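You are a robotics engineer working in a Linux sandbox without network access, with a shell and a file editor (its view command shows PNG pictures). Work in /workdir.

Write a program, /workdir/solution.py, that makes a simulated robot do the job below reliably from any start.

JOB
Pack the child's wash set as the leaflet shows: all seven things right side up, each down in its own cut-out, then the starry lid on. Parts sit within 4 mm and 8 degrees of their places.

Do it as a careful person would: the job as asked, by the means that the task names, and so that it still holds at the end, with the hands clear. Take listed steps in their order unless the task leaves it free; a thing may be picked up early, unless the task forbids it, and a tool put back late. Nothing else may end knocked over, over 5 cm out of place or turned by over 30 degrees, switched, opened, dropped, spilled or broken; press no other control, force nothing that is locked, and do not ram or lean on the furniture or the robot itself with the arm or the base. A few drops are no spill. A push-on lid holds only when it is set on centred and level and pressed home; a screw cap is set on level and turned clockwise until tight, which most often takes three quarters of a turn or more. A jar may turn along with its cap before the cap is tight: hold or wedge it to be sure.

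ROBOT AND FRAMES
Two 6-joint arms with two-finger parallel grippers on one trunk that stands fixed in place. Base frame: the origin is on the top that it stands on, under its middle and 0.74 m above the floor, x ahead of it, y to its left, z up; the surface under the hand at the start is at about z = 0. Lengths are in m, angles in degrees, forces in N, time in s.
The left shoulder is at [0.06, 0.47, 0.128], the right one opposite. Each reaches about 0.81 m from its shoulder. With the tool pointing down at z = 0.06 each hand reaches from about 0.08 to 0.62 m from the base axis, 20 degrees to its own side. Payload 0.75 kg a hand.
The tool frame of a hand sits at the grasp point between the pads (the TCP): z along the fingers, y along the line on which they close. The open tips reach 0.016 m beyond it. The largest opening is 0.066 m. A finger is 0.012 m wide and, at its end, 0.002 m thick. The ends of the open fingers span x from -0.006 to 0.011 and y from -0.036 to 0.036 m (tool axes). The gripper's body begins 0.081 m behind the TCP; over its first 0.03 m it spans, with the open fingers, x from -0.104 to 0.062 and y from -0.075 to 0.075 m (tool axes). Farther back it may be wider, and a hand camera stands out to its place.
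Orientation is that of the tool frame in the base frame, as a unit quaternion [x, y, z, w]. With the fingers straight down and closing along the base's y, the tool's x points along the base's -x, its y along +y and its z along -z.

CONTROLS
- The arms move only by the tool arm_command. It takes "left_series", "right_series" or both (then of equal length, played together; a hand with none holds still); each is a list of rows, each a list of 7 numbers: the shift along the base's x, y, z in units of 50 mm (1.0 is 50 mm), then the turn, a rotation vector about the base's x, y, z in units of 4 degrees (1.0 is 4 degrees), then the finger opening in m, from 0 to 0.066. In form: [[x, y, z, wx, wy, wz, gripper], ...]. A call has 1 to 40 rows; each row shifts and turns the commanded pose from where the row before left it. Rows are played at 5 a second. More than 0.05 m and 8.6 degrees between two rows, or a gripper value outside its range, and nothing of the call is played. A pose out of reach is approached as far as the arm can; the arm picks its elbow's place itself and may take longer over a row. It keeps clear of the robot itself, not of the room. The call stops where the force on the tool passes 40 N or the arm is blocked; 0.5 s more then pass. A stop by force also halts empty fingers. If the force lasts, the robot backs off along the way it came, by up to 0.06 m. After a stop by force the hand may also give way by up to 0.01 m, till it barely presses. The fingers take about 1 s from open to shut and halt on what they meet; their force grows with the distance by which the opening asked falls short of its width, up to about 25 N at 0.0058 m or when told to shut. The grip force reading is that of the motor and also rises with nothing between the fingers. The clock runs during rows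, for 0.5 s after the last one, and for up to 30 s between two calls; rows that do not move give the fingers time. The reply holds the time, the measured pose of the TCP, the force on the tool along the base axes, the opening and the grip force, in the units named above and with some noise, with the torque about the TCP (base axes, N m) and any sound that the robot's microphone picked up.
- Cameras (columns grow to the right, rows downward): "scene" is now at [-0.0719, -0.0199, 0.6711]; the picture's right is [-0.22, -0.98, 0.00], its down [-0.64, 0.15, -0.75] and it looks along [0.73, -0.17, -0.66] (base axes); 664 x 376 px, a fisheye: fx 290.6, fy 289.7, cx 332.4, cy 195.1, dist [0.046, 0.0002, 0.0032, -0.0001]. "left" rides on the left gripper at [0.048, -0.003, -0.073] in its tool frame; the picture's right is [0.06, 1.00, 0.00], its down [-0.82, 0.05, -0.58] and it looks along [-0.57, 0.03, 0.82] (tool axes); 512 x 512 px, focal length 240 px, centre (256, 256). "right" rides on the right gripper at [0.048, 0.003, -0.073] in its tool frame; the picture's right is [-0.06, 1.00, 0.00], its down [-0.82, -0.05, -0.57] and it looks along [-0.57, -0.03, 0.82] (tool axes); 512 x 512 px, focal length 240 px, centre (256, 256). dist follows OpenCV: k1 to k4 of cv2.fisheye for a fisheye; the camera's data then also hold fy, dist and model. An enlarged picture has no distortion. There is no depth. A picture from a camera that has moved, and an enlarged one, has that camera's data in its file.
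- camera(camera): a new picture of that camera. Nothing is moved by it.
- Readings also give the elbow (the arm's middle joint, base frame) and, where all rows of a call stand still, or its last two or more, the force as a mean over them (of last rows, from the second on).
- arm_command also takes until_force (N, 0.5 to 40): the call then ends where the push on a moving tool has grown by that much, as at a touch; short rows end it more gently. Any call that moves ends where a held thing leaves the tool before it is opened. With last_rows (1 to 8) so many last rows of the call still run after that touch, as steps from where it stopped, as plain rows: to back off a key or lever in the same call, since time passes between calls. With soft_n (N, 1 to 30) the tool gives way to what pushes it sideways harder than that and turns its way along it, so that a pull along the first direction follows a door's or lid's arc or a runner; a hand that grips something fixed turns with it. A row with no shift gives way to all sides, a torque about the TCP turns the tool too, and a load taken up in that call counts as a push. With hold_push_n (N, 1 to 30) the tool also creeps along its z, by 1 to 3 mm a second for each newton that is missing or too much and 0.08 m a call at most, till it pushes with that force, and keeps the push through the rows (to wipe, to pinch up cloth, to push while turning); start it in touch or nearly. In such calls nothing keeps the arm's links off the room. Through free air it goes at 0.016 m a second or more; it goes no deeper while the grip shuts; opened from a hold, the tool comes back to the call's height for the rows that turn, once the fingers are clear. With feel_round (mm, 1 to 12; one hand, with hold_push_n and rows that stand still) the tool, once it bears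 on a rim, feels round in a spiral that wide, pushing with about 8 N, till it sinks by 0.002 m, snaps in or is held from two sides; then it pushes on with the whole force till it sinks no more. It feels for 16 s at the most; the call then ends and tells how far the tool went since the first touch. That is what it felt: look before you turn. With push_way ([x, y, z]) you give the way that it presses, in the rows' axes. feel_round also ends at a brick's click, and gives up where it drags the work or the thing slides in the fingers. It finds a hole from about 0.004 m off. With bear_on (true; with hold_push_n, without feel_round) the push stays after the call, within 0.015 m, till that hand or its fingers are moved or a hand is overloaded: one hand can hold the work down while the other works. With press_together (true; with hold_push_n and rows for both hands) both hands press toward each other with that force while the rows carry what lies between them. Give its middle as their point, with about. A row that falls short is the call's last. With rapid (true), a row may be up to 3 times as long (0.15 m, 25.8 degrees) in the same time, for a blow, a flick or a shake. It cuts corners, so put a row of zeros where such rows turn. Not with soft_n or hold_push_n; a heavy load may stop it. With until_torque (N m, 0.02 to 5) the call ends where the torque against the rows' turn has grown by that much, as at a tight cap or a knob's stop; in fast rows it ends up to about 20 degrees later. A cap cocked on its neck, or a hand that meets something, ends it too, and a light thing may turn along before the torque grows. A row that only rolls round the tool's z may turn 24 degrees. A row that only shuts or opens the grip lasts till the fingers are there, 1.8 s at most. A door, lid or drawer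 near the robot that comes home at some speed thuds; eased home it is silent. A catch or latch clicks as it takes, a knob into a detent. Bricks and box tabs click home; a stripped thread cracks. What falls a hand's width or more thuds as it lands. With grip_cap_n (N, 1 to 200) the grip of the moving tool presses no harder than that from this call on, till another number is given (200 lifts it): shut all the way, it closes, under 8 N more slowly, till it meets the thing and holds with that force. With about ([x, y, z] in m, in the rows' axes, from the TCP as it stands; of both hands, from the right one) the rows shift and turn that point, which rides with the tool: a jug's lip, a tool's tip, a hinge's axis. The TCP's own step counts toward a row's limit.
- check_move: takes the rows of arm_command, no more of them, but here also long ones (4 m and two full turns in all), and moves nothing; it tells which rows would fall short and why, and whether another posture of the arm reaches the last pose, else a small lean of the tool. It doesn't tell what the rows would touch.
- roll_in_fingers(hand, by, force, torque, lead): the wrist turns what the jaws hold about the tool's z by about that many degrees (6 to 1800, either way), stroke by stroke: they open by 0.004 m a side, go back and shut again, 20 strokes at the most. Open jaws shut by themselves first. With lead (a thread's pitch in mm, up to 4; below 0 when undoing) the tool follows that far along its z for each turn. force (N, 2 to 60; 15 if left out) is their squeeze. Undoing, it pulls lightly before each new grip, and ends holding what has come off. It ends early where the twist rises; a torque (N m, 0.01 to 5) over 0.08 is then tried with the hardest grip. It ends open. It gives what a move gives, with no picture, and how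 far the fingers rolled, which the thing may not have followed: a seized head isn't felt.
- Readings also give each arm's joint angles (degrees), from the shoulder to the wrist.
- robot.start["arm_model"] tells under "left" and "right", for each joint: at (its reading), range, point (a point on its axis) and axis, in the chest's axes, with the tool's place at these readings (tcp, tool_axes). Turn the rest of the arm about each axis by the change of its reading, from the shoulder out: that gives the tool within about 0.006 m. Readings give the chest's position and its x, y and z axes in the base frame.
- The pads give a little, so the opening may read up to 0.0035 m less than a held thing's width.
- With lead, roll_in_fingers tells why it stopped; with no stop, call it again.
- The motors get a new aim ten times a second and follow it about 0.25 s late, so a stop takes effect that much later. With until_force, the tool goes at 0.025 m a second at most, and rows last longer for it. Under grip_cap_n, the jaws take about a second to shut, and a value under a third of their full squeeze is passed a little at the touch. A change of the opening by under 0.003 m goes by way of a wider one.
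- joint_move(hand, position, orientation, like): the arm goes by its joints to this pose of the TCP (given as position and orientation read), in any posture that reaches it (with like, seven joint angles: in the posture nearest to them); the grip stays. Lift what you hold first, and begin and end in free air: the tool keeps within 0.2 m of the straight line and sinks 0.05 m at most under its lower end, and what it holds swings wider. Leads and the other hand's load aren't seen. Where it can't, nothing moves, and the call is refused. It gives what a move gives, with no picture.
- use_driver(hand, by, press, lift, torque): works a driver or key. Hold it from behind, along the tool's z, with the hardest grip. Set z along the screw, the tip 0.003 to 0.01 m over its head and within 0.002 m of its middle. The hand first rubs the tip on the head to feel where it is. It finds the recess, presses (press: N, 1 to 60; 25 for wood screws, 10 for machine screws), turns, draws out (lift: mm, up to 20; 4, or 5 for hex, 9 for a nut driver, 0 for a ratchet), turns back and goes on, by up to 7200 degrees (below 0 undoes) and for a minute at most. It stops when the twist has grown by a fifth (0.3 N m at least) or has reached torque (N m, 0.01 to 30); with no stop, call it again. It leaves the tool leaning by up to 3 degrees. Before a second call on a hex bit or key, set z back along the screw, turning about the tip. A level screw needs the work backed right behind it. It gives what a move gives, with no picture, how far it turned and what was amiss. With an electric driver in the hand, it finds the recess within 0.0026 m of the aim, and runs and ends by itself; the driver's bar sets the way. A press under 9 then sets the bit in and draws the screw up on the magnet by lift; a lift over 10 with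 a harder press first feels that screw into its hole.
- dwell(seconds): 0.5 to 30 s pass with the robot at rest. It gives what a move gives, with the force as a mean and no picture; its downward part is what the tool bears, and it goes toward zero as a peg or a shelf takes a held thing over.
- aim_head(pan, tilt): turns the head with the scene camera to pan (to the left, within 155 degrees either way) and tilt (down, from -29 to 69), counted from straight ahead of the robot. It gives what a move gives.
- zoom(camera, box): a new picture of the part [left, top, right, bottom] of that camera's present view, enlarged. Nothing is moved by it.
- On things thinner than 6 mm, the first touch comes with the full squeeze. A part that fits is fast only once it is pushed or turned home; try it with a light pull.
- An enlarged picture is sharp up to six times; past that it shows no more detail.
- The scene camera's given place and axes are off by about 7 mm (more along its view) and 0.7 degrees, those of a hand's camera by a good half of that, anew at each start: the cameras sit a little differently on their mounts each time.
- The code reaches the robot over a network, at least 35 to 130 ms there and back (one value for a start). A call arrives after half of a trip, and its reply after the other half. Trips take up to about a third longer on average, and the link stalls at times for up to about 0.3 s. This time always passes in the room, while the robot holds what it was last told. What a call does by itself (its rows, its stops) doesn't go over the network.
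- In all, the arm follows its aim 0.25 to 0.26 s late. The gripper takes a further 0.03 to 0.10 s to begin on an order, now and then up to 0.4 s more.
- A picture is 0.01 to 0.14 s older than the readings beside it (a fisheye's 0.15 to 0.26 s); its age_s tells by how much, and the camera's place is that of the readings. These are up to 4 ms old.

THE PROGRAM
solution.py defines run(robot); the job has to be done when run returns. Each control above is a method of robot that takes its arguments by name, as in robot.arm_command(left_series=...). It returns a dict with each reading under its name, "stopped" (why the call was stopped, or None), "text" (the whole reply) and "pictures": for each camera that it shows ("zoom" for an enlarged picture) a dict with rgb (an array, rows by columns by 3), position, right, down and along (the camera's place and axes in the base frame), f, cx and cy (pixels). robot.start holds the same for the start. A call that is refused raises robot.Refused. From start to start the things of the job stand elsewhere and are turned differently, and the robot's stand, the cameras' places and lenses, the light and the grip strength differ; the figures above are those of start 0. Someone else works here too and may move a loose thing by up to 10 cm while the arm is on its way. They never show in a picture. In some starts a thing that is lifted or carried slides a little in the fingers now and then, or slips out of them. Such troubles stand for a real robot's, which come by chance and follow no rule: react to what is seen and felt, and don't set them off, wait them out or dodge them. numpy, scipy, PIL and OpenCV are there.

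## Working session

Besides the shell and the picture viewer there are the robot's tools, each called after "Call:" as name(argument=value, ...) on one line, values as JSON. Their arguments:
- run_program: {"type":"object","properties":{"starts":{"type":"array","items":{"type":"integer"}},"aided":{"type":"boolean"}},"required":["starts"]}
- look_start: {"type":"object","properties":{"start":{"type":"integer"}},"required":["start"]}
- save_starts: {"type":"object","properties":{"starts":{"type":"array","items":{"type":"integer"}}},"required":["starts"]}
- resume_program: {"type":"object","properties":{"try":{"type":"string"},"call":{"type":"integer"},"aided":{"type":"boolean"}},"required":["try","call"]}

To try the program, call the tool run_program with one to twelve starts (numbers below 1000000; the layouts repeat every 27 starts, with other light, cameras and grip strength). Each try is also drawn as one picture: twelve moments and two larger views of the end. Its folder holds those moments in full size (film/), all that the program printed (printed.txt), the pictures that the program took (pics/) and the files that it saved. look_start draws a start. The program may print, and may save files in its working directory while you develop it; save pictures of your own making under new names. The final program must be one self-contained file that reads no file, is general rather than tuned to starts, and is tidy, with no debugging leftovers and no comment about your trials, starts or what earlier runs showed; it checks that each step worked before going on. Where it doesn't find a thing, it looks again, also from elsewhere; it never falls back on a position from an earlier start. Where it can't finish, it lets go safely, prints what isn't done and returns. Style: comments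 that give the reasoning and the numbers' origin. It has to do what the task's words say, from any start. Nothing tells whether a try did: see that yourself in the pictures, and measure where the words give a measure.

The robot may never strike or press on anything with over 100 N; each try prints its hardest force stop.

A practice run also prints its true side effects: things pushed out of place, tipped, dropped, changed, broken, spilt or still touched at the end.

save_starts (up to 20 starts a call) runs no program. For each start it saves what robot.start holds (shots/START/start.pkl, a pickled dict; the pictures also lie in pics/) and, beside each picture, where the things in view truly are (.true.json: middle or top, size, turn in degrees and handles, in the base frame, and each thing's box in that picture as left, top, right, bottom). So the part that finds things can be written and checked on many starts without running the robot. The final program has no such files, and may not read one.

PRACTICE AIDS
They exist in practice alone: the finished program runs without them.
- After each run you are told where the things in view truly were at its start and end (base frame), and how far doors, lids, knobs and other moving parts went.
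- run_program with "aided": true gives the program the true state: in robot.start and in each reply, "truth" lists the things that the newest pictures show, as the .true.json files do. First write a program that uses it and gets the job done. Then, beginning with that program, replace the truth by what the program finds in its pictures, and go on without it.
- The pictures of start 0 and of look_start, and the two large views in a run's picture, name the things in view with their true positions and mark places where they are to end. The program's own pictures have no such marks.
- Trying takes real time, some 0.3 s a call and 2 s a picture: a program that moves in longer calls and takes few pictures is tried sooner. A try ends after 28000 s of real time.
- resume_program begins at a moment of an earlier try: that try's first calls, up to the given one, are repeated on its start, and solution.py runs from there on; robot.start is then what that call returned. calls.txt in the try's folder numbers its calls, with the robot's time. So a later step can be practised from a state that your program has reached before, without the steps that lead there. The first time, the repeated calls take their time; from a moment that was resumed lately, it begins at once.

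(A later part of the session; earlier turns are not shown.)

```bash
cd /workdir && cat src/00*.py src/10_geom.py src/11_debug.py src/20_shapes.py src/25_models.py 2>/dev/null
```

```text
import cv2
import numpy as np
from scipy.spatial.transform import Rotation


class Setback(Exception):
    """A step didn't work out; the text says what was seen or felt."""


# --------------------------------------------------------------------------------------
# Poses: 4 x 4 matrices. Lengths are in mm and angles in degrees throughout.
# --------------------------------------------------------------------------------------

def pose(place=(0, 0, 0), rx=0.0, ry=0.0, rz=0.0):
    """Turned about x, then y, then z, and put at a place."""
    angles = np.radians([rx, ry, rz])
    (ca, cb, cc), (sa, sb, sc) = np.cos(angles), np.sin(angles)
    return np.array([[cc * cb, cc * sb * sa - sc * ca, cc * sb * ca + sc * sa, place[0]],
                     [sc * cb, sc * sb * sa + cc * ca, sc * sb * ca - cc * sa, place[1]],
                     [-sb, cb * sa, cb * ca, place[2]],
                     [0, 0, 0, 1.0]])


def inverse(T):
    back = np.eye(4)
    back[:3, :3] = T[:3, :3].T
    back[:3, 3] = -T[:3, :3].T @ T[:3, 3]
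    return back


def apply(T, points):
    return np.asarray(points) @ T[:3, :3].T + T[:3, 3]


def shifted(T, by):
    moved = T.copy()
    moved[:3, 3] += by
    return moved


def from_step(step):
    """The pose for a step of six numbers: shift, then rotation vector."""
    T = np.eye(4)
    T[:3, :3] = cv2.Rodrigues(np.radians(step[3:6]))[0]
    T[:3, 3] = step[:3]
    return T


def to_step(T):
    return np.r_[T[:3, 3], Rotation.from_matrix(T[:3, :3]).as_rotvec(degrees=True)]


def spread_about(T, spread):
    """The covariance of steps that spread along and about the axes of the pose T."""
    axes = T[:3, :3]
    slopes = np.block([[axes, np.radians(np.cross(T[:3, 3], axes.T)).T], [np.zeros((3, 3)), axes]])
    return slopes @ np.diag(np.square(spread)) @ slopes.T


def yaw_of(T):
    return np.degrees(np.arctan2(T[1, 0], T[0, 0]))


def tilt_of(T):
    return np.degrees(np.arccos(np.clip(T[2, 2], -1, 1)))


def wrap(angle):
    return (angle + 180) % 360 - 180


def unit(v):
    return v / (np.linalg.norm(v, axis=-1, keepdims=True) + 1e-12)


def rectangle(length, width, x=0.0, y=0.0):
    return np.array([[-1, -1], [1, -1], [1, 1], [-1, 1]]) * [length / 2, width / 2] + [x, y]


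def circle(diameter, x=0.0, y=0.0, sides=32):
    """A polygon whose flats lie on the circle."""
    a = (np.arange(sides) + 0.5) * 2 * np.pi / sides
    return np.c_[np.cos(a), np.sin(a)] * diameter / 2 / np.cos(np.pi / sides) + [x, y]


def mirrored(half):
    """The outline of which the half with y < 0 is given, from -x to +x."""
    half = np.array(half, float)
    return np.vstack([half, half[::-1] * [1, -1]])


def at_height(outline, z):
    return np.c_[outline, np.full(len(outline), float(z))]


def side_normals(outline):
    """Outward normals of the sides of an anticlockwise outline."""
    along = unit(np.roll(outline, -1, 0) - outline)
    return np.c_[along[:, 1], -along[:, 0]]


def grown(outline, by):
    after = side_normals(outline)
    before = np.roll(after, 1, 0)
    return outline + by * (after + before) / (1 + (after * before).sum(1))[:, None]


def sample_lines(starts, ends, spacing):
    """Points spread over straight lines, their directions, and the line that each is on."""
    counts = np.maximum(1, (np.linalg.norm(ends - starts, axis=1) / spacing).astype(int))
    line = np.repeat(np.arange(len(starts)), counts)
    part = np.concatenate([(np.arange(n) + 1) / (n + 1) for n in counts])[:, None]
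    return starts[line] + (ends - starts)[line] * part, unit(ends - starts)[line], line
import itertools, pickle, time  #DBG
np.set_printoptions(precision=2, suppress=True, linewidth=220)  #DBG
COUNTER = itertools.count(); FITS = []; LOG = []; CLOCK = [0.0]; MOVES = []; LOCATES = []  #DBG
def fmt(x): return '%.2f' % x if isinstance(x, (float, np.floating)) else ' '.join(map(fmt, x)) if isinstance(x, tuple) else '[' + ' '.join('%.1f' % v for v in x) + ']' if isinstance(x, np.ndarray) else str(x)  #DBG
def note(*a): LOG.append('%6.1f ' % CLOCK[0] + fmt(a))  #DBG
def dbg_fit(shape, p, guess, spread, reaches, hidden, start, r, draw):  #DBG
    if getattr(p, 'draw', None) is not None: p.draw.append(draw)  #DBG
    FITS.append(dict(name=shape.name, index=p.index, place=p.place.copy(), gain=p.gain, guess=guess, spread=spread, reaches=reaches, start=start, t=CLOCK[0], cuts=[t.name for t in getattr(shape, 'cut_outs', ())],  #DBG
                     hidden=cv2.imencode('.png', hidden)[1], result=r.place, share=r.share, hits=r.hits, cov=r.covariance, draw=draw))  #DBG
def dbg_save():  #DBG
    open('log.txt', 'w').write('\n'.join(LOG) + '\n'); pickle.dump((FITS, MOVES, LOCATES), open('fits.pkl', 'wb'))  #DBG


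# --------------------------------------------------------------------------------------
# Shapes. Each is known to the cameras by the borders of its own colour. A border is given
# as points, the directions along it, and the directions in which the colour ends.
# --------------------------------------------------------------------------------------

class Solid:
    """An upright convex prism with rounded edges."""

    def __init__(self, outline, low, high, rounding=0.0, glossy=False, spacing=2.5):
        self.outline, self.low, self.high = outline, low, high
        self.rounding, self.glossy = rounding, glossy
        self.corners = np.vstack([at_height(outline, low), at_height(outline, high)])
        core, n = grown(outline, -rounding), len(outline)
        foot, top = at_height(core, low + rounding), at_height(core, high - rounding)
        self.normals = np.vstack([at_height(side_normals(outline), 0), [0, 0, -1], [0, 0, 1]])
        self.offsets = np.r_[(self.normals[:n, :2] * outline).sum(1), -low, high]
        side = np.arange(n)
        faces = np.c_[np.r_[side, side, side], np.r_[[n] * n, [n + 1] * n, np.roll(side, 1)]]
        self.points, self.along, line = sample_lines(
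            np.vstack([foot, top, foot]),
            np.vstack([np.roll(foot, -1, 0), np.roll(top, -1, 0), top]), spacing)
        self.faces = faces[line]

    def silhouette(self, eye):
        """The edges between a face that the eye sees and one that it doesn't.

        A glossy side that is only grazed mirrors the table, so its top edge counts as well.
        """
        lit = unit(eye - self.points)[:, None] @ self.normals[self.faces].transpose(0, 2, 1)
        seen, grazed = lit[:, 0] > 0, lit[:, 0] < 0.25
        on = seen[:, 0] != seen[:, 1]
        if self.glossy:
            on |= seen.all(1) & (grazed[:, 0] != grazed[:, 1])
        points, along = self.points[on], self.along[on]
        out = unit(np.cross(along, points - eye))
        averted = self.normals[self.faces[np.arange(len(on)), lit[:, 0].argmin(1)]][on]
        out *= np.sign((out * averted).sum(1))[:, None]
        return points + self.rounding * out, along, out

    def covers(self, points, eye, margin=0.0):
        """Which of the points lie behind this solid as the eye sees them."""
        start = points @ self.normals.T - self.offsets - margin
        rate = (eye - points) @ self.normals.T
        cut = -start / np.where(abs(rate) < 1e-9, 1e-9, rate)
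        enter = np.where(rate < 0, cut, 0).max(1)
        leave = np.where(rate >= 0, cut, 1).min(1)
        return np.maximum(enter, 0) < np.minimum(leave, 1)


def flat_border(outline, z, spacing, closed=True):
    """The border along a level outline that has the colour on its left."""
    corners = at_height(outline, z)
    count = len(corners) - (not closed)
    points, along, _ = sample_lines(corners[:count], np.roll(corners, -1, 0)[:count], spacing)
    return points, along, np.cross(along, [0, 0, 1.0])


def joined(borders):
    return tuple(np.vstack(column) for column in zip(*borders))


def some(border, keep):
    return tuple(column[keep] for column in border)


class Thing:
    """A thing made of solids, with its origin under its middle and its length along x.

    The first solid is its coloured body; the others are pale.
    turns: how often in a full turn it fits its place.
    grip: (x, z, width): the fingertips' place on it, and its width there.
    prints: borders on its top. blanks: (outline, z) of areas there that lack its colour.
    plain: a test for the points of its silhouettes that do show the colour's border.
    """

    def __init__(self, name, colour, solids, turns, grip, prints=(), blanks=(), plain=None):
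        self.name, self.colour, self.solids, self.turns = name, colour, solids, turns
        self.grip_x, self.grip_z, self.width = grip
        self.prints, self.blanks, self.plain = list(prints), blanks, plain
        self.corners = np.vstack([solid.corners for solid in solids])
        self.size = np.ptp(self.corners, axis=0)
        self.top = solids[0].high
        self.radius = np.linalg.norm(self.corners[:, :2], axis=1).max()

    def borders(self, eye):
        body, found = self.solids[0], []
        for solid in self.solids:
            points, along, out = solid.silhouette(eye)
            keep = self.plain(points) if self.plain else np.ones(len(points), bool)
            others = [other for other in self.solids[1:] if other is not solid]
            if solid is not body:       # a pale part shows where it stands before the body
                behind = eye + (points + 2 * out - eye) * 3
                keep &= body.covers(behind, eye) & ~body.covers(points, eye, 0.5)
                for other in others:
                    keep &= ~other.covers(behind, eye)
                out = -out
            found.append(some((points, along, out), keep))
        if eye[2] > self.top + 10:
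            found += self.prints
        found = joined(found)
        for other in self.solids[1:]:
            found = some(found, ~other.covers(found[0], eye, -0.8))
        return found

    def patches(self, eye):
        """Convex patches, back to front, that make its picture: (corners, coloured)."""
        solids = sorted(self.solids, key=lambda s: -np.linalg.norm(s.corners.mean(0) - eye))
        patches = [(solid.corners, solid is self.solids[0]) for solid in solids]
        if eye[2] > self.top + 10:
            patches += [(at_height(outline, z), False) for outline, z in self.blanks]
        return patches


class Box:
    """The box: 266 x 201 x 48 with 3 mm walls; its insert lies between 5 and 15 mm up."""

    name, colour, turns = 'box', 'teal', 1
    FLOOR, INSERT, RIM = 5.0, 15.0, 48.0
    OUTER, INNER = rectangle(266, 201), rectangle(260, 195)

    def __init__(self, cut_outs):
        self.cut_outs = cut_outs        # thing: outline, for those that are still empty
        self.solids = [Solid(self.OUTER, 0, self.RIM, spacing=5)]
        self.corners, self.top, self.radius = self.solids[0].corners, self.INSERT, 167.0
        self.size = np.ptp(self.corners, axis=0)
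        self.lips = {thing: (flat_border(outline, self.INSERT, 3), flat_border(outline, self.FLOOR, 3))
                     for thing, outline in cut_outs.items()}
        self.seam = flat_border(self.INNER[::-1], self.INSERT, 5)
        self.rim = flat_border(self.INNER[::-1], self.RIM, 5)

    def borders(self, eye):
        def passes(border, z, outline):
            """Whether the line of sight to each point is inside the outline at that height."""
            points = border[0]
            crossing = points + (eye - points) * (z - points[:, 2:]) / (eye[2] - points[:, 2:])
            outline = outline.astype(np.float32)
            return np.array([cv2.pointPolygonTest(outline, (x, y), True) > 0.7 for x, y, _ in crossing])

        # A cut-out's teal floor ends at the lip on the near side, at the wall's foot on the far.
        within = [self.seam]
        for thing, outline in self.cut_outs.items():
            lip, foot = self.lips[thing]
            within += [some(lip, passes(lip, self.FLOOR, outline)),
                       some(foot, passes(foot, self.INSERT, outline))]
        within = joined(within)
        return joined([some(within, passes(within, self.RIM, self.INNER)),
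                       some(self.rim, passes(self.rim, self.INSERT, grown(self.INNER, -2))),
                       self.solids[0].silhouette(eye)])

    def patches(self, eye):
        patches = [(self.corners, True), (at_height(self.INNER, self.INSERT), False)]
        patches += [(at_height(grown(outline, -2), 10), True) for outline in self.cut_outs.values()]
        for corner, following in zip(self.OUTER, np.roll(self.OUTER, -1, 0)):
            wall = np.array([corner, following])
            patches.append((np.vstack([at_height(wall, self.INSERT), at_height(wall, self.RIM)]), True))
        return patches


class Fingers:
    """The straight edges near the fingertips, in the tool frame, as the hand's camera sees them."""

    name, colour = 'fingers', 'dark'
    TIP = np.array([2.5, 0.0, 16.0])    # midway between the middles of the two tips

    def __init__(self, opening):
        self.opening = opening

    def section(self, back, side):
        """A finger's corners so far behind its tip: a 10 x 1.8 mm end that widens as a wedge."""
        near, far = 5 + 0.2 * back, -5 - 0.367 * back
        inner, outer = 0.103 * back - 0.13, 1.64 + 0.443 * back
        corners = np.array([[near, inner, -back], [near, outer, -back],
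                            [far, outer, -back], [far, inner, -back]])
        return (corners + [0, self.opening / 2, 0]) * [1, side, 1] + self.TIP

    def borders(self, eye):
        lines = []
        for side in (-1, 1):
            tip = self.section(0, side)
            lines += [(self.section(20, side)[1], tip[1], [1, 0, 0]), (tip[0], tip[3], [0, -side, 0]),
                      (tip[3], self.section(35, side)[3], [0, -side, 0])]
        starts, ends, outs = np.array(lines).transpose(1, 0, 2)
        points, along, line = sample_lines(starts, ends, 1.2)
        return points, along, outs[line]


# The set, as measured in close pictures. The tips grip 11 mm up, so that they stay just
# above the insert when a thing is down in its 10 mm deep cut-out.
ROUND = 24      # a round thing is tried at this many turns


def carton(name, colour, length, width, height):
    """Along one edge of its top runs a band of another colour, three waves long."""
    x = np.linspace(-length / 2, length / 2, 37)[1:-1]
    wave = np.c_[x, -width * (0.361 + 0.052 * np.sin(6 * np.pi * (x / length + 0.5)))]
    return Thing(name, colour, [Solid(rectangle(length, width), 0, height, 1.3, glossy=True)], 2,
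                 (0, 11, width), [flat_border(wave, height, 2.5, closed=False)],
                 [(rectangle(length, 0.14 * width, 0, -0.43 * width), height)],
                 lambda p: (p[:, 1] > -0.28 * width) | (p[:, 2] < height - 2))


def tin(name, colour, diameter, height):
    """A coloured cap, 9 mm deep, on a pale pot."""
    return Thing(name, colour, [Solid(circle(diameter), height - 9, height, 1.3),
                                Solid(circle(diameter - 2, sides=12), 0, height - 9)],
                 ROUND, (0, 11, diameter), plain=lambda p: p[:, 2] > height - 9.5)


def shampoo():
    label = rectangle(59.3, 26.7, -9.9)
    return Thing('shampoo', 'green', [Solid(rectangle(76.2, 40, -9.9), 0, 26, 6, glossy=True),
                                      Solid(rectangle(20, 24, 38), 2, 24)],
                 1, (-8, 11, 40), [flat_border(label[::-1], 26, 2.5)], [(label, 26)],
                 lambda p: (p[:, 0] < 20) | (abs(p[:, 1]) > 14))


def boat():
    """Hull, cabin and funnel."""
    return Thing('bath boat', 'red',
                 [Solid(mirrored([(-31, -18), (11, -18), (31, -4)]), 0, 24.5, 2.5, glossy=True),
                  Solid(rectangle(25.7, 22, -11.2), 23, 32, 1.5),
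                  Solid(circle(10, -11.2, 0, 12), 32, 39, 1)], 1, (-7, 11, 36))


def starry_lid():
    """A 21 mm deep lid with a round knob. The dots among its stars serve as marks."""
    dots = [(-128.9, 51.5, 5.4), (-123.1, -89.8, 6.1), (-116.2, -30.6, 7.1), (-103.8, -6.2, 6.7),
            (-92.8, -22.7, 6.9), (-72.7, 83.2, 5.9), (-61.1, -17.3, 7.0), (-39.3, 87.5, 7.1),
            (-24.6, 97.1, 5.7), (-22.9, -44.5, 5.7), (-2.8, -76.6, 6.2), (-1.6, 85.4, 5.1),
            (12.0, -85.0, 6.6), (51.9, 7.3, 5.9), (55.2, 74.4, 6.7), (65.4, -20.1, 7.6),
            (82.9, -55.8, 5.0), (121.8, 99.4, 6.6)]
    return Thing('lid', 'teal', [Solid(rectangle(275, 210), 0, 21, 0.5, spacing=5),
                                 Solid(circle(29, sides=12), 21, 47)], 1, (0, 29, 29),
                 [flat_border(circle(d, x, y, 8)[::-1], 21, 5) for x, y, d in dots],
                 plain=lambda p: np.hypot(p[:, 0], p[:, 1]) > 30)


# The leaflet's order: each thing, the middle of its cut-out in the box, and that cut-out's
# outline, which leaves 1.5 mm all round.
STEPS = [(carton('toothbrush carton', 'orange', 160, 22, 22), (-33, 67), rectangle(163, 25)),
         (tin('balm tin', 'pink', 34, 22), (94, 63), circle(37, sides=16)),
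         (carton('tooth gel carton', 'blue', 108, 30, 26), (-60, 14), rectangle(111, 33)),
         (shampoo(), (64, 6), mirrored([(-49.5, -21.5), (29.5, -21.5), (29.5, -13.5), (49.5, -13.5)])),
         (carton('soap carton', 'yellow', 62, 44, 24), (-82, -52), rectangle(65, 47)),
         (tin('cream tin', 'purple', 48, 24), (-3, -52), circle(51, sides=16)),
         (boat(), (77, -55), mirrored([(-32.5, -19.5), (11.5, -19.5), (32.5, -4.8)]))]
THINGS = [thing for thing, _, _ in STEPS]
CUT_OUTS = {thing: outline + middle for thing, middle, outline in STEPS}
LID = starry_lid()
HOMES = {thing: pose((*middle, Box.FLOOR)) for thing, middle, _ in STEPS}
HOMES[LID] = pose((0, 0, Box.RIM - 18))     # its 3 mm top rests on the rim
```

```bash
cd /workdir && cat src/30_vision.py src/35_scene.py
```

```text
# --------------------------------------------------------------------------------------
# Seeing
# --------------------------------------------------------------------------------------

# Hue, its half range, and the usual saturation, once the beige table is made neutral.
COLOURS = {'red': (2, 15, 0.7), 'orange': (28, 14, 0.7), 'yellow': (52, 15, 0.75),
           'green': (120, 45, 0.5), 'teal': (191, 20, 0.62), 'blue': (225, 18, 0.68),
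           'purple': (264, 22, 0.58), 'pink': (320, 28, 0.26)}
EDGE_NOISE = 0.8    # px for one point; one alone is good to 0.2, but neighbours err alike


def camera_pose(data):
    T = np.eye(4)
    u, _, vt = np.linalg.svd(np.array([data['right'], data['down'], data['along']]).T)
    T[:3, :3] = u @ vt
    T[:3, 3] = 1000 * np.asarray(data['position'])
    return T


def white_balance(rgb):
    """Gains that take most of the tint out of the table, the largest pale area in view.

    A quarter of it is left in, lest the table turn pink where it lies in bluish shade.
    """
    pixels = rgb[::4, ::4].reshape(-1, 3).astype(float)
    most = pixels.max(1)
    pale = (pixels.min(1) > 0.5 * most) & (most >= np.percentile(most, 50))
    table = np.median(pixels[pale], 0) + 1 if pale.sum() > 200 else np.ones(3)
    return (table[1] / table) ** 0.75


class Picture:
    """A pinhole picture, the place it was taken from, and what is known to hide parts of it."""

    def __init__(self, data, place, gain):
        self.rgb = data['rgb'].astype(np.float32) * np.float32(gain)
        self.place, self.f = place, data['f']
        self.centre = np.array([data['cx'], data['cy']]) - 0.5
        self.size = np.array(self.rgb.shape[1::-1])
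        self.hidden = np.zeros(self.rgb.shape[:2], np.uint8)
        self.hsv = cv2.cvtColor(self.rgb, cv2.COLOR_RGB2HSV)
        self.maps = {}
        self.index = next(COUNTER); self.gain = gain  #DBG

    def project(self, points):
        local = apply(inverse(self.place), points)
        return local[..., :2] / np.maximum(local[..., 2:], 1.0) * self.f + self.centre

    def on_plane(self, pixels, z):
        rays = np.c_[(np.atleast_2d(pixels) - self.centre) / self.f, np.ones(len(pixels))]
        rays = rays @ self.place[:3, :3].T
        eye = self.place[:3, 3]
        return eye + rays * ((z - eye[2]) / np.minimum(rays[:, 2], -0.05))[:, None]

    def colour(self, name):
        """How strongly each pixel has the colour: 0 for none, about 1 for the usual."""
        if name not in self.maps:
            hue, saturation, value = cv2.split(self.hsv)
            if name == 'dark':
                dim, bright = np.log(np.percentile(value, [20, 85]) + [5, 6])
                strength = np.clip((bright - np.log(value + 5)) / (bright - dim), 0, 1) ** 1.5
            else:
                middle, spread, usual = COLOURS[name]
                near = np.clip(2.5 - 2 * abs(wrap(hue - middle)) / spread, 0, 1)
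                chroma = saturation * value / (value + 12)      # black has no hue to trust
                strength = near * np.maximum(chroma - 0.04, 0) / usual
            self.maps[name] = strength.astype(np.float32)
        return self.maps[name]

    def cover(self, points, margin=3):
        """A mask of the convex body with these corners."""
        mask = np.zeros_like(self.hidden)
        hull = cv2.convexHull(np.clip(self.project(points), -9000, 9000).astype(np.int32))
        cv2.fillConvexPoly(mask, hull, 1)
        if margin:
            cv2.polylines(mask, [hull], True, 1, 2 * margin)
        return mask

    def mask(self, placed, margin=3):
        """A mask of shapes at their places, given as (shape, place)."""
        mask = np.zeros_like(self.hidden)
        for shape, place in placed:
            for solid in shape.solids:
                mask |= self.cover(apply(place, solid.corners), margin)
        return mask


def pick_pixels(image, pixels, outside=0.0):
    pixels = pixels.astype(np.float32)
    return cv2.remap(image, pixels[..., 0], pixels[..., 1], cv2.INTER_LINEAR,
                     borderMode=cv2.BORDER_CONSTANT, borderValue=outside)


def find_borders(picture, colour, pixels, normals, reach):
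    """Looks along each normal for the end of the colour: (offsets in px, which were found)."""
    width = int(np.clip(reach, 4, 12))                  # of the two windows, in half pixels
    offsets = np.arange(-2 * reach - width - 5, 2 * reach + width + 6) / 2
    lines = pixels[:, None] + offsets[:, None] * normals[:, None]
    aside = normals[:, None, ::-1] * [1, -1]
    strength = sum(pick_pixels(picture.colour(colour), lines + k * aside) for k in (-1, 0, 1)) / 3
    total = np.cumsum(strength, 1)
    at = np.arange(width + 5, len(offsets) - width - 5)
    inside = (total[:, at - 2] - total[:, at - 2 - width]) / width
    outside = (total[:, at + 1 + width] - total[:, at + 1]) / width
    step = (inside - outside) / (inside + 0.25)         # relative, as glare pales the colour
    best = np.argmax(step - 0.2 * abs(offsets[at]) / reach, 1)
    rows = np.arange(len(best))
    found = step[rows, best] > 0.4
    # The colour's strength isn't linear in the pixels, so the fine place comes from the
    # steepest change between the two sides' own colours.
    near = at[best][:, None] + np.arange(-5, 6)
    rgb = sum(pick_pixels(picture.rgb, lines[rows[:, None], near] + k * aside) for k in (-1, 0, 1))
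    change = rgb[:, -2] - rgb[:, 1]
    slope = ((rgb[:, 2:] - rgb[:, :-2]) * change[:, None]).sum(2)
    peak = slope.max(1)
    found &= peak > 0.3 * (change ** 2).sum(1)          # the rim of a glare is soft
    weight = np.maximum(slope - 0.4 * peak[:, None], 0) + 1e-6
    return (weight * offsets[near[:, 1:-1]]).sum(1) / weight.sum(1), found


class Fit:
    """A fitted pose, its uncertainty in its own axes, and how well the picture bears it out."""

    def __init__(self, place, covariance, hits, share):
        self.place, self.covariance, self.hits, self.share = place, covariance, hits, share
        self.score = 0.0        # of the match that it came from


def fit(shape, picture, guess, spread, reaches=(10, 6, 4, 3, 3), hidden=None, start=None):
    """Moves a shape till its borders lie on the picture's. spread: how far off the guess may be."""
    hidden = picture.hidden if hidden is None else picture.hidden | hidden
    stiffness = np.zeros((7, 7))
    spread = np.asarray(spread, float)
    stiffness[:6, :6] = np.linalg.inv(spread) if spread.ndim == 2 else np.diag(spread ** -2)
    stiffness[6, 6] = 0.3 ** -2         # the seventh unknown: px by which the colour spreads
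    place, bloom = guess if start is None else start, 0.0
    for reach in reaches:
        view = inverse(picture.place) @ place
        points, along, out = shape.borders(inverse(view)[:3, 3])
        pixels = picture.project(apply(place, points))
        normals = unit(picture.project(apply(place, points + 0.1 * along)) - pixels)[:, ::-1] * [1, -1]
        outward = picture.project(apply(place, points + 0.1 * out)) - pixels
        normals *= np.sign((normals * outward).sum(1))[:, None]
        shown = ((pixels > 6) & (pixels < picture.size - 7)).all(1) & (apply(view, points)[:, 2] > 15)
        shown[shown] = hidden[tuple(pixels[shown].round().astype(int).T[::-1])] == 0
        if shown.sum() < 8:
            return Fit(guess, np.linalg.inv(stiffness)[:6, :6], 0, 0.0)
        points, pixels, normals = points[shown], pixels[shown], normals[shown]
        offsets, found = find_borders(picture, shape.colour, pixels, normals, reach)
        seen = pixels + offsets[:, None] * normals
        for scale in (reach / 2, reach / 3, reach / 5):
            view = inverse(picture.place) @ place
            local = apply(view, points)
            flat = local[:, :2] / local[:, 2:]
            miss = ((seen - flat * picture.f - picture.centre) * normals).sum(1) - bloom
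            pull = (np.c_[normals, -(normals * flat).sum(1)] * picture.f / local[:, 2:]) @ view[:3, :3]
            slopes = np.c_[pull, np.radians(np.cross(points, pull)), np.ones(len(pull))]
            weight = found / (1 + (miss / scale) ** 2) ** 2 / max(EDGE_NOISE, scale) ** 2
            information = slopes.T @ (slopes * weight[:, None]) + stiffness
            strain = np.r_[to_step(inverse(guess) @ place), bloom]
            step = np.linalg.solve(information, slopes.T @ (weight * miss) - stiffness @ strain)
            place, bloom = place @ from_step(step), bloom + step[6]
    hits = found & (abs(miss - slopes @ step) < np.maximum(1.0, 0.3 * picture.f / local[:, 2]))
    result = Fit(place, np.linalg.inv(information)[:6, :6], int(hits.sum()), hits.mean())
    dbg_fit(shape, picture, guess, spread, reaches, hidden, start, result, (pixels, seen, found, hits, bloom, miss - slopes @ step, points))  #DBG
    return result


def match(shape, picture, near, reach, yaws, hidden=None):
    """Slides and turns a shape over a level plane: [(score up to 1, pose)], the best first.

    near gives its height and lie. The picture is first redrawn as seen from straight above,
    so that one template serves for every place.
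    """
    cell = max(1.5, shape.radius / 55)
    middle = apply(near, shape.corners.mean(0))
    level, eye = apply(near, [0, 0, shape.top])[2], picture.place[:3, 3]
    half = int((shape.radius + 35) / cell)
    span = np.arange(-half - int(reach / cell), half + int(reach / cell) + 1) * cell
    grid = np.stack(np.broadcast_arrays(middle[0] + span, middle[1] + span[:, None], level), -1)
    known = 1 - (picture.hidden if hidden is None else picture.hidden | hidden)
    above = pick_pixels(known * np.clip(picture.colour(shape.colour) * 5 - 1.6, -1, 1), picture.project(grid))
    known = pick_pixels(known, picture.project(grid))
    results = []
    for yaw in yaws:
        place = pose(middle, rz=yaw) @ shifted(near, -middle)
        coloured, body = np.zeros((2, 2 * half + 1, 2 * half + 1), np.uint8)
        for corners, has_colour in shape.patches(apply(inverse(place), eye)):
            rays = apply(place, corners) - eye
            flat = (eye + rays * (level - eye[2]) / rays[:, 2:] - middle)[:, :2] / cell + half
            hull = cv2.convexHull((flat * 16).astype(np.int32))
            cv2.fillConvexPoly(coloured, hull, int(has_colour), shift=4)
            cv2.fillConvexPoly(body, hull, 1, shift=4)
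        bare = cv2.dilate(body, np.ones((7, 7), np.uint8)) - coloured
        template = np.float32(coloured / max(coloured.sum(), 1) - bare / bare.sum()) / 2
        _, score, _, at = cv2.minMaxLoc(cv2.matchTemplate(above, template, cv2.TM_CCORR))
        shown = (abs(template) * known[at[1]:, at[0]:][:len(body), :len(body)]).sum()
        results.append((score / max(shown, 0.4), shifted(place, [span[at[0] + half], span[at[1] + half], 0])))
    return sorted(results, key=lambda result: -result[0])


def locate(shape, picture, near, reach, yaws, spread, hidden=None, heights=(0,), rough=3):
    """Matches a shape within reach of a place and fits it there. None if it isn't there.

    rough: mm by which the match may be off, which sets how far the fit looks at first.
    """
    matches = sorted((found for z in heights
                      for found in match(shape, picture, shifted(near, [0, 0, z]), reach, yaws, hidden)),
                     key=lambda found: -found[0])
    blur = int(np.clip(rough * picture.f / np.linalg.norm((picture.place - near)[:3, 3]), 6, 24))
    LOCATES.append(dict(name=shape.name, index=picture.index, place=picture.place.copy(), gain=picture.gain, t=CLOCK[0], near=near, reach=reach, yaws=list(yaws), spread=spread, heights=heights, rough=rough, cuts=[t.name for t in getattr(shape, 'cut_outs', ())], hidden=cv2.imencode('.png', picture.hidden if hidden is None else picture.hidden | hidden)[1]))  #DBG
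    # A match hardly tells a thing's two ends apart, so the best one the other way round is next.
    matches[1:1] = [found for found in matches if abs(yaw_of(inverse(matches[0][1]) @ found[1])) > 150][:1]
    best = None
    for score, start in matches[:4]:
        if score < 0.3:
            continue
        level = shifted(start, [0, 0, near[2, 3] - start[2, 3]])
        found = fit(shape, picture, level, spread, (blur, blur, blur // 2 + 3, 6, 4, 3, 3), hidden, start)
        found.score = score
        if best is None or found.share > best.share:
            best = found
        if best.share > 0.8:
            break
    return best if best and best.share > 0.4 and best.hits >= 12 else None


# --------------------------------------------------------------------------------------
# The table as the head sees it
# --------------------------------------------------------------------------------------

ON_TABLE = [10, 10, 1.5, 0.5, 0.5, 6]   # spread of a guess for a thing that lies flat


class Head:
    """The scene camera. Its place is given only to 7 mm and 0.7 degrees, and is corrected."""

    AIMS = [(5, 55), (25, 50), (-15, 50), (5, 66)]      # the first shows the whole table

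    def __init__(self, robot):
        self.robot, self.lens = robot, robot.start['pictures']['scene']
        self.correction, self.gain, self.aim, self.given = np.eye(4), None, None, None

    def turn_to(self, aim):
        if aim != self.aim:
            self.robot.aim_head(pan=aim[0], tilt=aim[1])
            self.aim = aim
            self.given = camera_pose(self.robot.camera(camera='scene')['pictures']['scene'])
            next(COUNTER)  #DBG

    def look(self, points):
        """An enlarged, undistorted picture that takes in these points."""
        local = apply(inverse(self.given @ self.correction), points)
        angle = np.arctan2(np.linalg.norm(local[:, :2], axis=1), local[:, 2])[:, None]
        bent = angle * (1 + self.lens['dist'][0] * angle ** 2)
        pixels = unit(local[:, :2]) * bent * self.lens['f'] + [self.lens['cx'], self.lens['cy']]
        box = square_about(pixels, 60, self.lens['rgb'].shape[1::-1])
        data = self.robot.zoom(camera='scene', box=box)['pictures']['zoom']
        if self.gain is None:
            self.gain = white_balance(data['rgb'])
        return Picture(data, self.given @ self.correction, self.gain)


def square_about(pixels, least, size):
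    """A square box round these pixels that stays within a picture of that size."""
    low, high = np.clip(pixels.min(0), 0, size), np.clip(pixels.max(0), 0, size)
    side = np.clip((high - low).max(), least, min(size))
    corner = np.clip((low + high - side) / 2, 0, np.subtract(size, side))
    return [int(v) for v in (*corner, *(corner + side))]


def levelled(place, z=0.0):
    return pose((place[0, 3], place[1, 3], z), rz=yaw_of(place))


def on_board(points):
    """From the leaflet's own (rightward, upward) to its frame: it leans back by 27 degrees."""
    right, up = np.asarray(points, float).T
    return np.c_[up * np.sin(np.radians(27)), -right, up * np.cos(np.radians(27))]


BOARD = on_board([(-210, 0), (210, 0), (210, 297), (-210, 297)])        # an A3 sheet


def find_leaflet(picture):
    """The middle of the leaflet's foot, found by the three teal lids in its bottom row."""
    lids = [np.array(outline, float) for outline in (
        [(-186, 37), (-127, 26), (-116, 63), (-175, 75)], [(-74, 33), (7, 17), (25, 73), (-58, 91)],
        [(82, 15), (171, 15), (171, 84), (82, 84)])]
    inside, outside = (on_board(np.vstack([flat_border(grown(lid, by), 0, 14)[0][:, :2]
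                                           for lid in lids for by in rings]))
                       for rings in ((-3, -11), (3, 9)))
    teal = np.clip(picture.colour('teal') * 3 - 0.8, 0, 1)
    best = np.array([560.0, 0, 0])
    for reach, steps in (((200, 280, 24), (29, 41, 9)), ((14, 14, 6), (9, 9, 9))):
        x, y, yaws = (np.linspace(b - r, b + r, n) for b, r, n in zip(best, reach, steps))
        places = at_height(np.stack(np.meshgrid(x, y), -1).reshape(-1, 2), 0)[:, None]
        scores = np.array([
            sum(sign * pick_pixels(teal, picture.project(places + apply(pose(rz=yaw), marks))).mean(1)
                for sign, marks in ((1, inside), (-1, outside))) for yaw in yaws])
        turn, at = np.unravel_index(scores.argmax(), scores.shape)
        best = np.r_[places[at, 0, :2], yaws[turn]]
    note('leaflet', best, scores.max())  #DBG
    return pose((*best[:2], 0), rz=best[2]) if scores.max() > 0.55 else None


def find_edge(picture, start, way, length):
    """How far from the base, along way, the pale table ends. start: a line across the way."""
    steps = np.arange(0, length, 3.0)
    points = np.linspace(*start, 25)[:, None] + steps[:, None] * way
    value = np.log(pick_pixels(picture.hsv[..., 2], picture.project(points), np.nan) + 10)
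    drop = np.median(np.nan_to_num(value[:, :-6] - value[:, 6:]), 0)
    first = np.argmax(drop > 0.7 * drop.max())
    return (points[0, first + 5] @ way) if drop.max() > 0.1 else None


class Table:
    """Where everything stands, as last seen."""

    HALVES = [at_height(rectangle(720, 640, 370, y), 0) for y in (290, -230)]

    def __init__(self, robot):
        self.head = Head(robot)
        self.places, self.packed = {}, []
        self.box, self.box_place, self.leaflet = Box(CUT_OUTS), None, None
        self.edges = {}

    def set_packed(self, packed):
        self.packed = packed
        self.box = Box({thing: outline for thing, outline in CUT_OUTS.items() if thing not in packed})

    def contents(self, box_place):
        return [(thing, box_place @ HOMES[thing]) for thing in self.packed]

    def survey(self, wanted):
        """Looks for the box and all that is loose, from other aims too till the wanted is seen."""
        self.places = {}
        for aim in Head.AIMS:
            self.head.turn_to(aim)
            pictures = [self.head.look(half) for half in self.HALVES]
            if not self.find_fixtures(pictures):
                continue
            for thing in [LID] + THINGS:
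                if thing not in self.packed and thing not in self.places:
                    found = self.search(thing, pictures)
                    if found:
                        self.places[thing] = found.place
            if wanted in self.places:
                return
        raise Setback(f"I can't see the {wanted.name}" if self.box_place is not None else "I can't see the box")

    def find_fixtures(self, pictures):
        """The box, which also levels the camera, the leaflet and the table's edges."""
        for picture in pictures[::-1]:
            if self.leaflet is None:
                self.leaflet = find_leaflet(picture)
        found = self.search(self.box, pictures)
        if not found:
            return False
        if self.box_place is None:
            self.box_place = levelled(found.place)
            move = self.box_place @ inverse(found.place)
            self.head.correction = inverse(self.head.given) @ move @ self.head.given
            for picture in pictures:
                picture.place = move @ picture.place
            self.leaflet = find_leaflet(pictures[1]) if self.leaflet is not None else None
            self.edges = {
                'left': find_edge(pictures[0], ([400, 440, 0], [700, 440, 0]), np.array([0, 1, 0]), 400),
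                'far': find_edge(pictures[0], ([660, 380, 0], [660, 520, 0]), np.array([1, 0, 0]), 300),
                'right': find_edge(pictures[1], ([450, -440, 0], [720, -440, 0]), np.array([0, -1, 0]), 300)}
            note('edges', self.edges, 'correction', to_step(self.head.correction))  #DBG
        else:
            self.box_place = levelled(found.place)
        return True

    def search(self, shape, pictures):
        """The best fit of a shape at any of the largest patches of its colour."""
        best = None
        for picture in pictures:
            hidden = np.zeros_like(picture.hidden)
            if self.leaflet is not None:
                hidden |= picture.cover(apply(self.leaflet, BOARD), 0)
            if shape is LID:
                hidden |= picture.mask([(self.box, self.box_place)], 1)
            elif shape is self.box and LID in self.places:
                hidden |= picture.mask([(LID, self.places[LID])], 1)
            patches = (picture.colour(shape.colour) > 0.4) & (hidden == 0)
            _, _, stats, middles = cv2.connectedComponentsWithStats(patches.astype(np.uint8))
            middles = picture.on_plane(middles[1:], shape.top)
            area = stats[1:, 4] * (np.linalg.norm(middles - picture.place[:3, 3], axis=1) / picture.f) ** 2
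            area *= (middles[:, 1] > -560) & (middles[:, 0] > -80) & (middles[:, 0] < 820)
            for patch in np.argsort(-area)[:2]:
                if area[patch] < 0.1 * shape.size[0] * shape.size[1]:
                    break
                found = self.identify(shape, picture, pose((*middles[patch, :2], 0)), hidden)
                if found and (best is None or found.score * found.share > best.score * best.share):
                    best = found
        note('search', shape.name, *((best.score, best.share, best.hits, best.place[:3, 3], yaw_of(best.place)) if best else ()))  #DBG
        return best

    def identify(self, shape, picture, near, hidden):
        if shape is self.box:
            if self.box_place is None:
                return locate(shape, picture, near, 190, range(0, 360, 4), [10, 10, 15, 2, 2, 6], hidden)
            # Once it is full, it looks the same either way round.
            return locate(shape, picture, near, 190, yaw_of(self.box_place) + np.arange(-40, 41, 4), ON_TABLE, hidden)
        if shape is LID:        # its outline is the same either way round, but its dots aren't
            found = locate(shape, picture, near, 190, range(0, 180, 4), ON_TABLE, hidden)
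            if found:
                turned = fit(shape, picture, found.place @ pose(rz=180), ON_TABLE, (4, 3, 3), hidden)
                turned.score = found.score
                return max(found, turned, key=lambda f: f.hits)
            return None
        yaws = [0] if shape.turns == ROUND else range(0, 360, 5 if shape.radius > 60 else 10)
        return locate(shape, picture, near, shape.radius, yaws, ON_TABLE, hidden)
```

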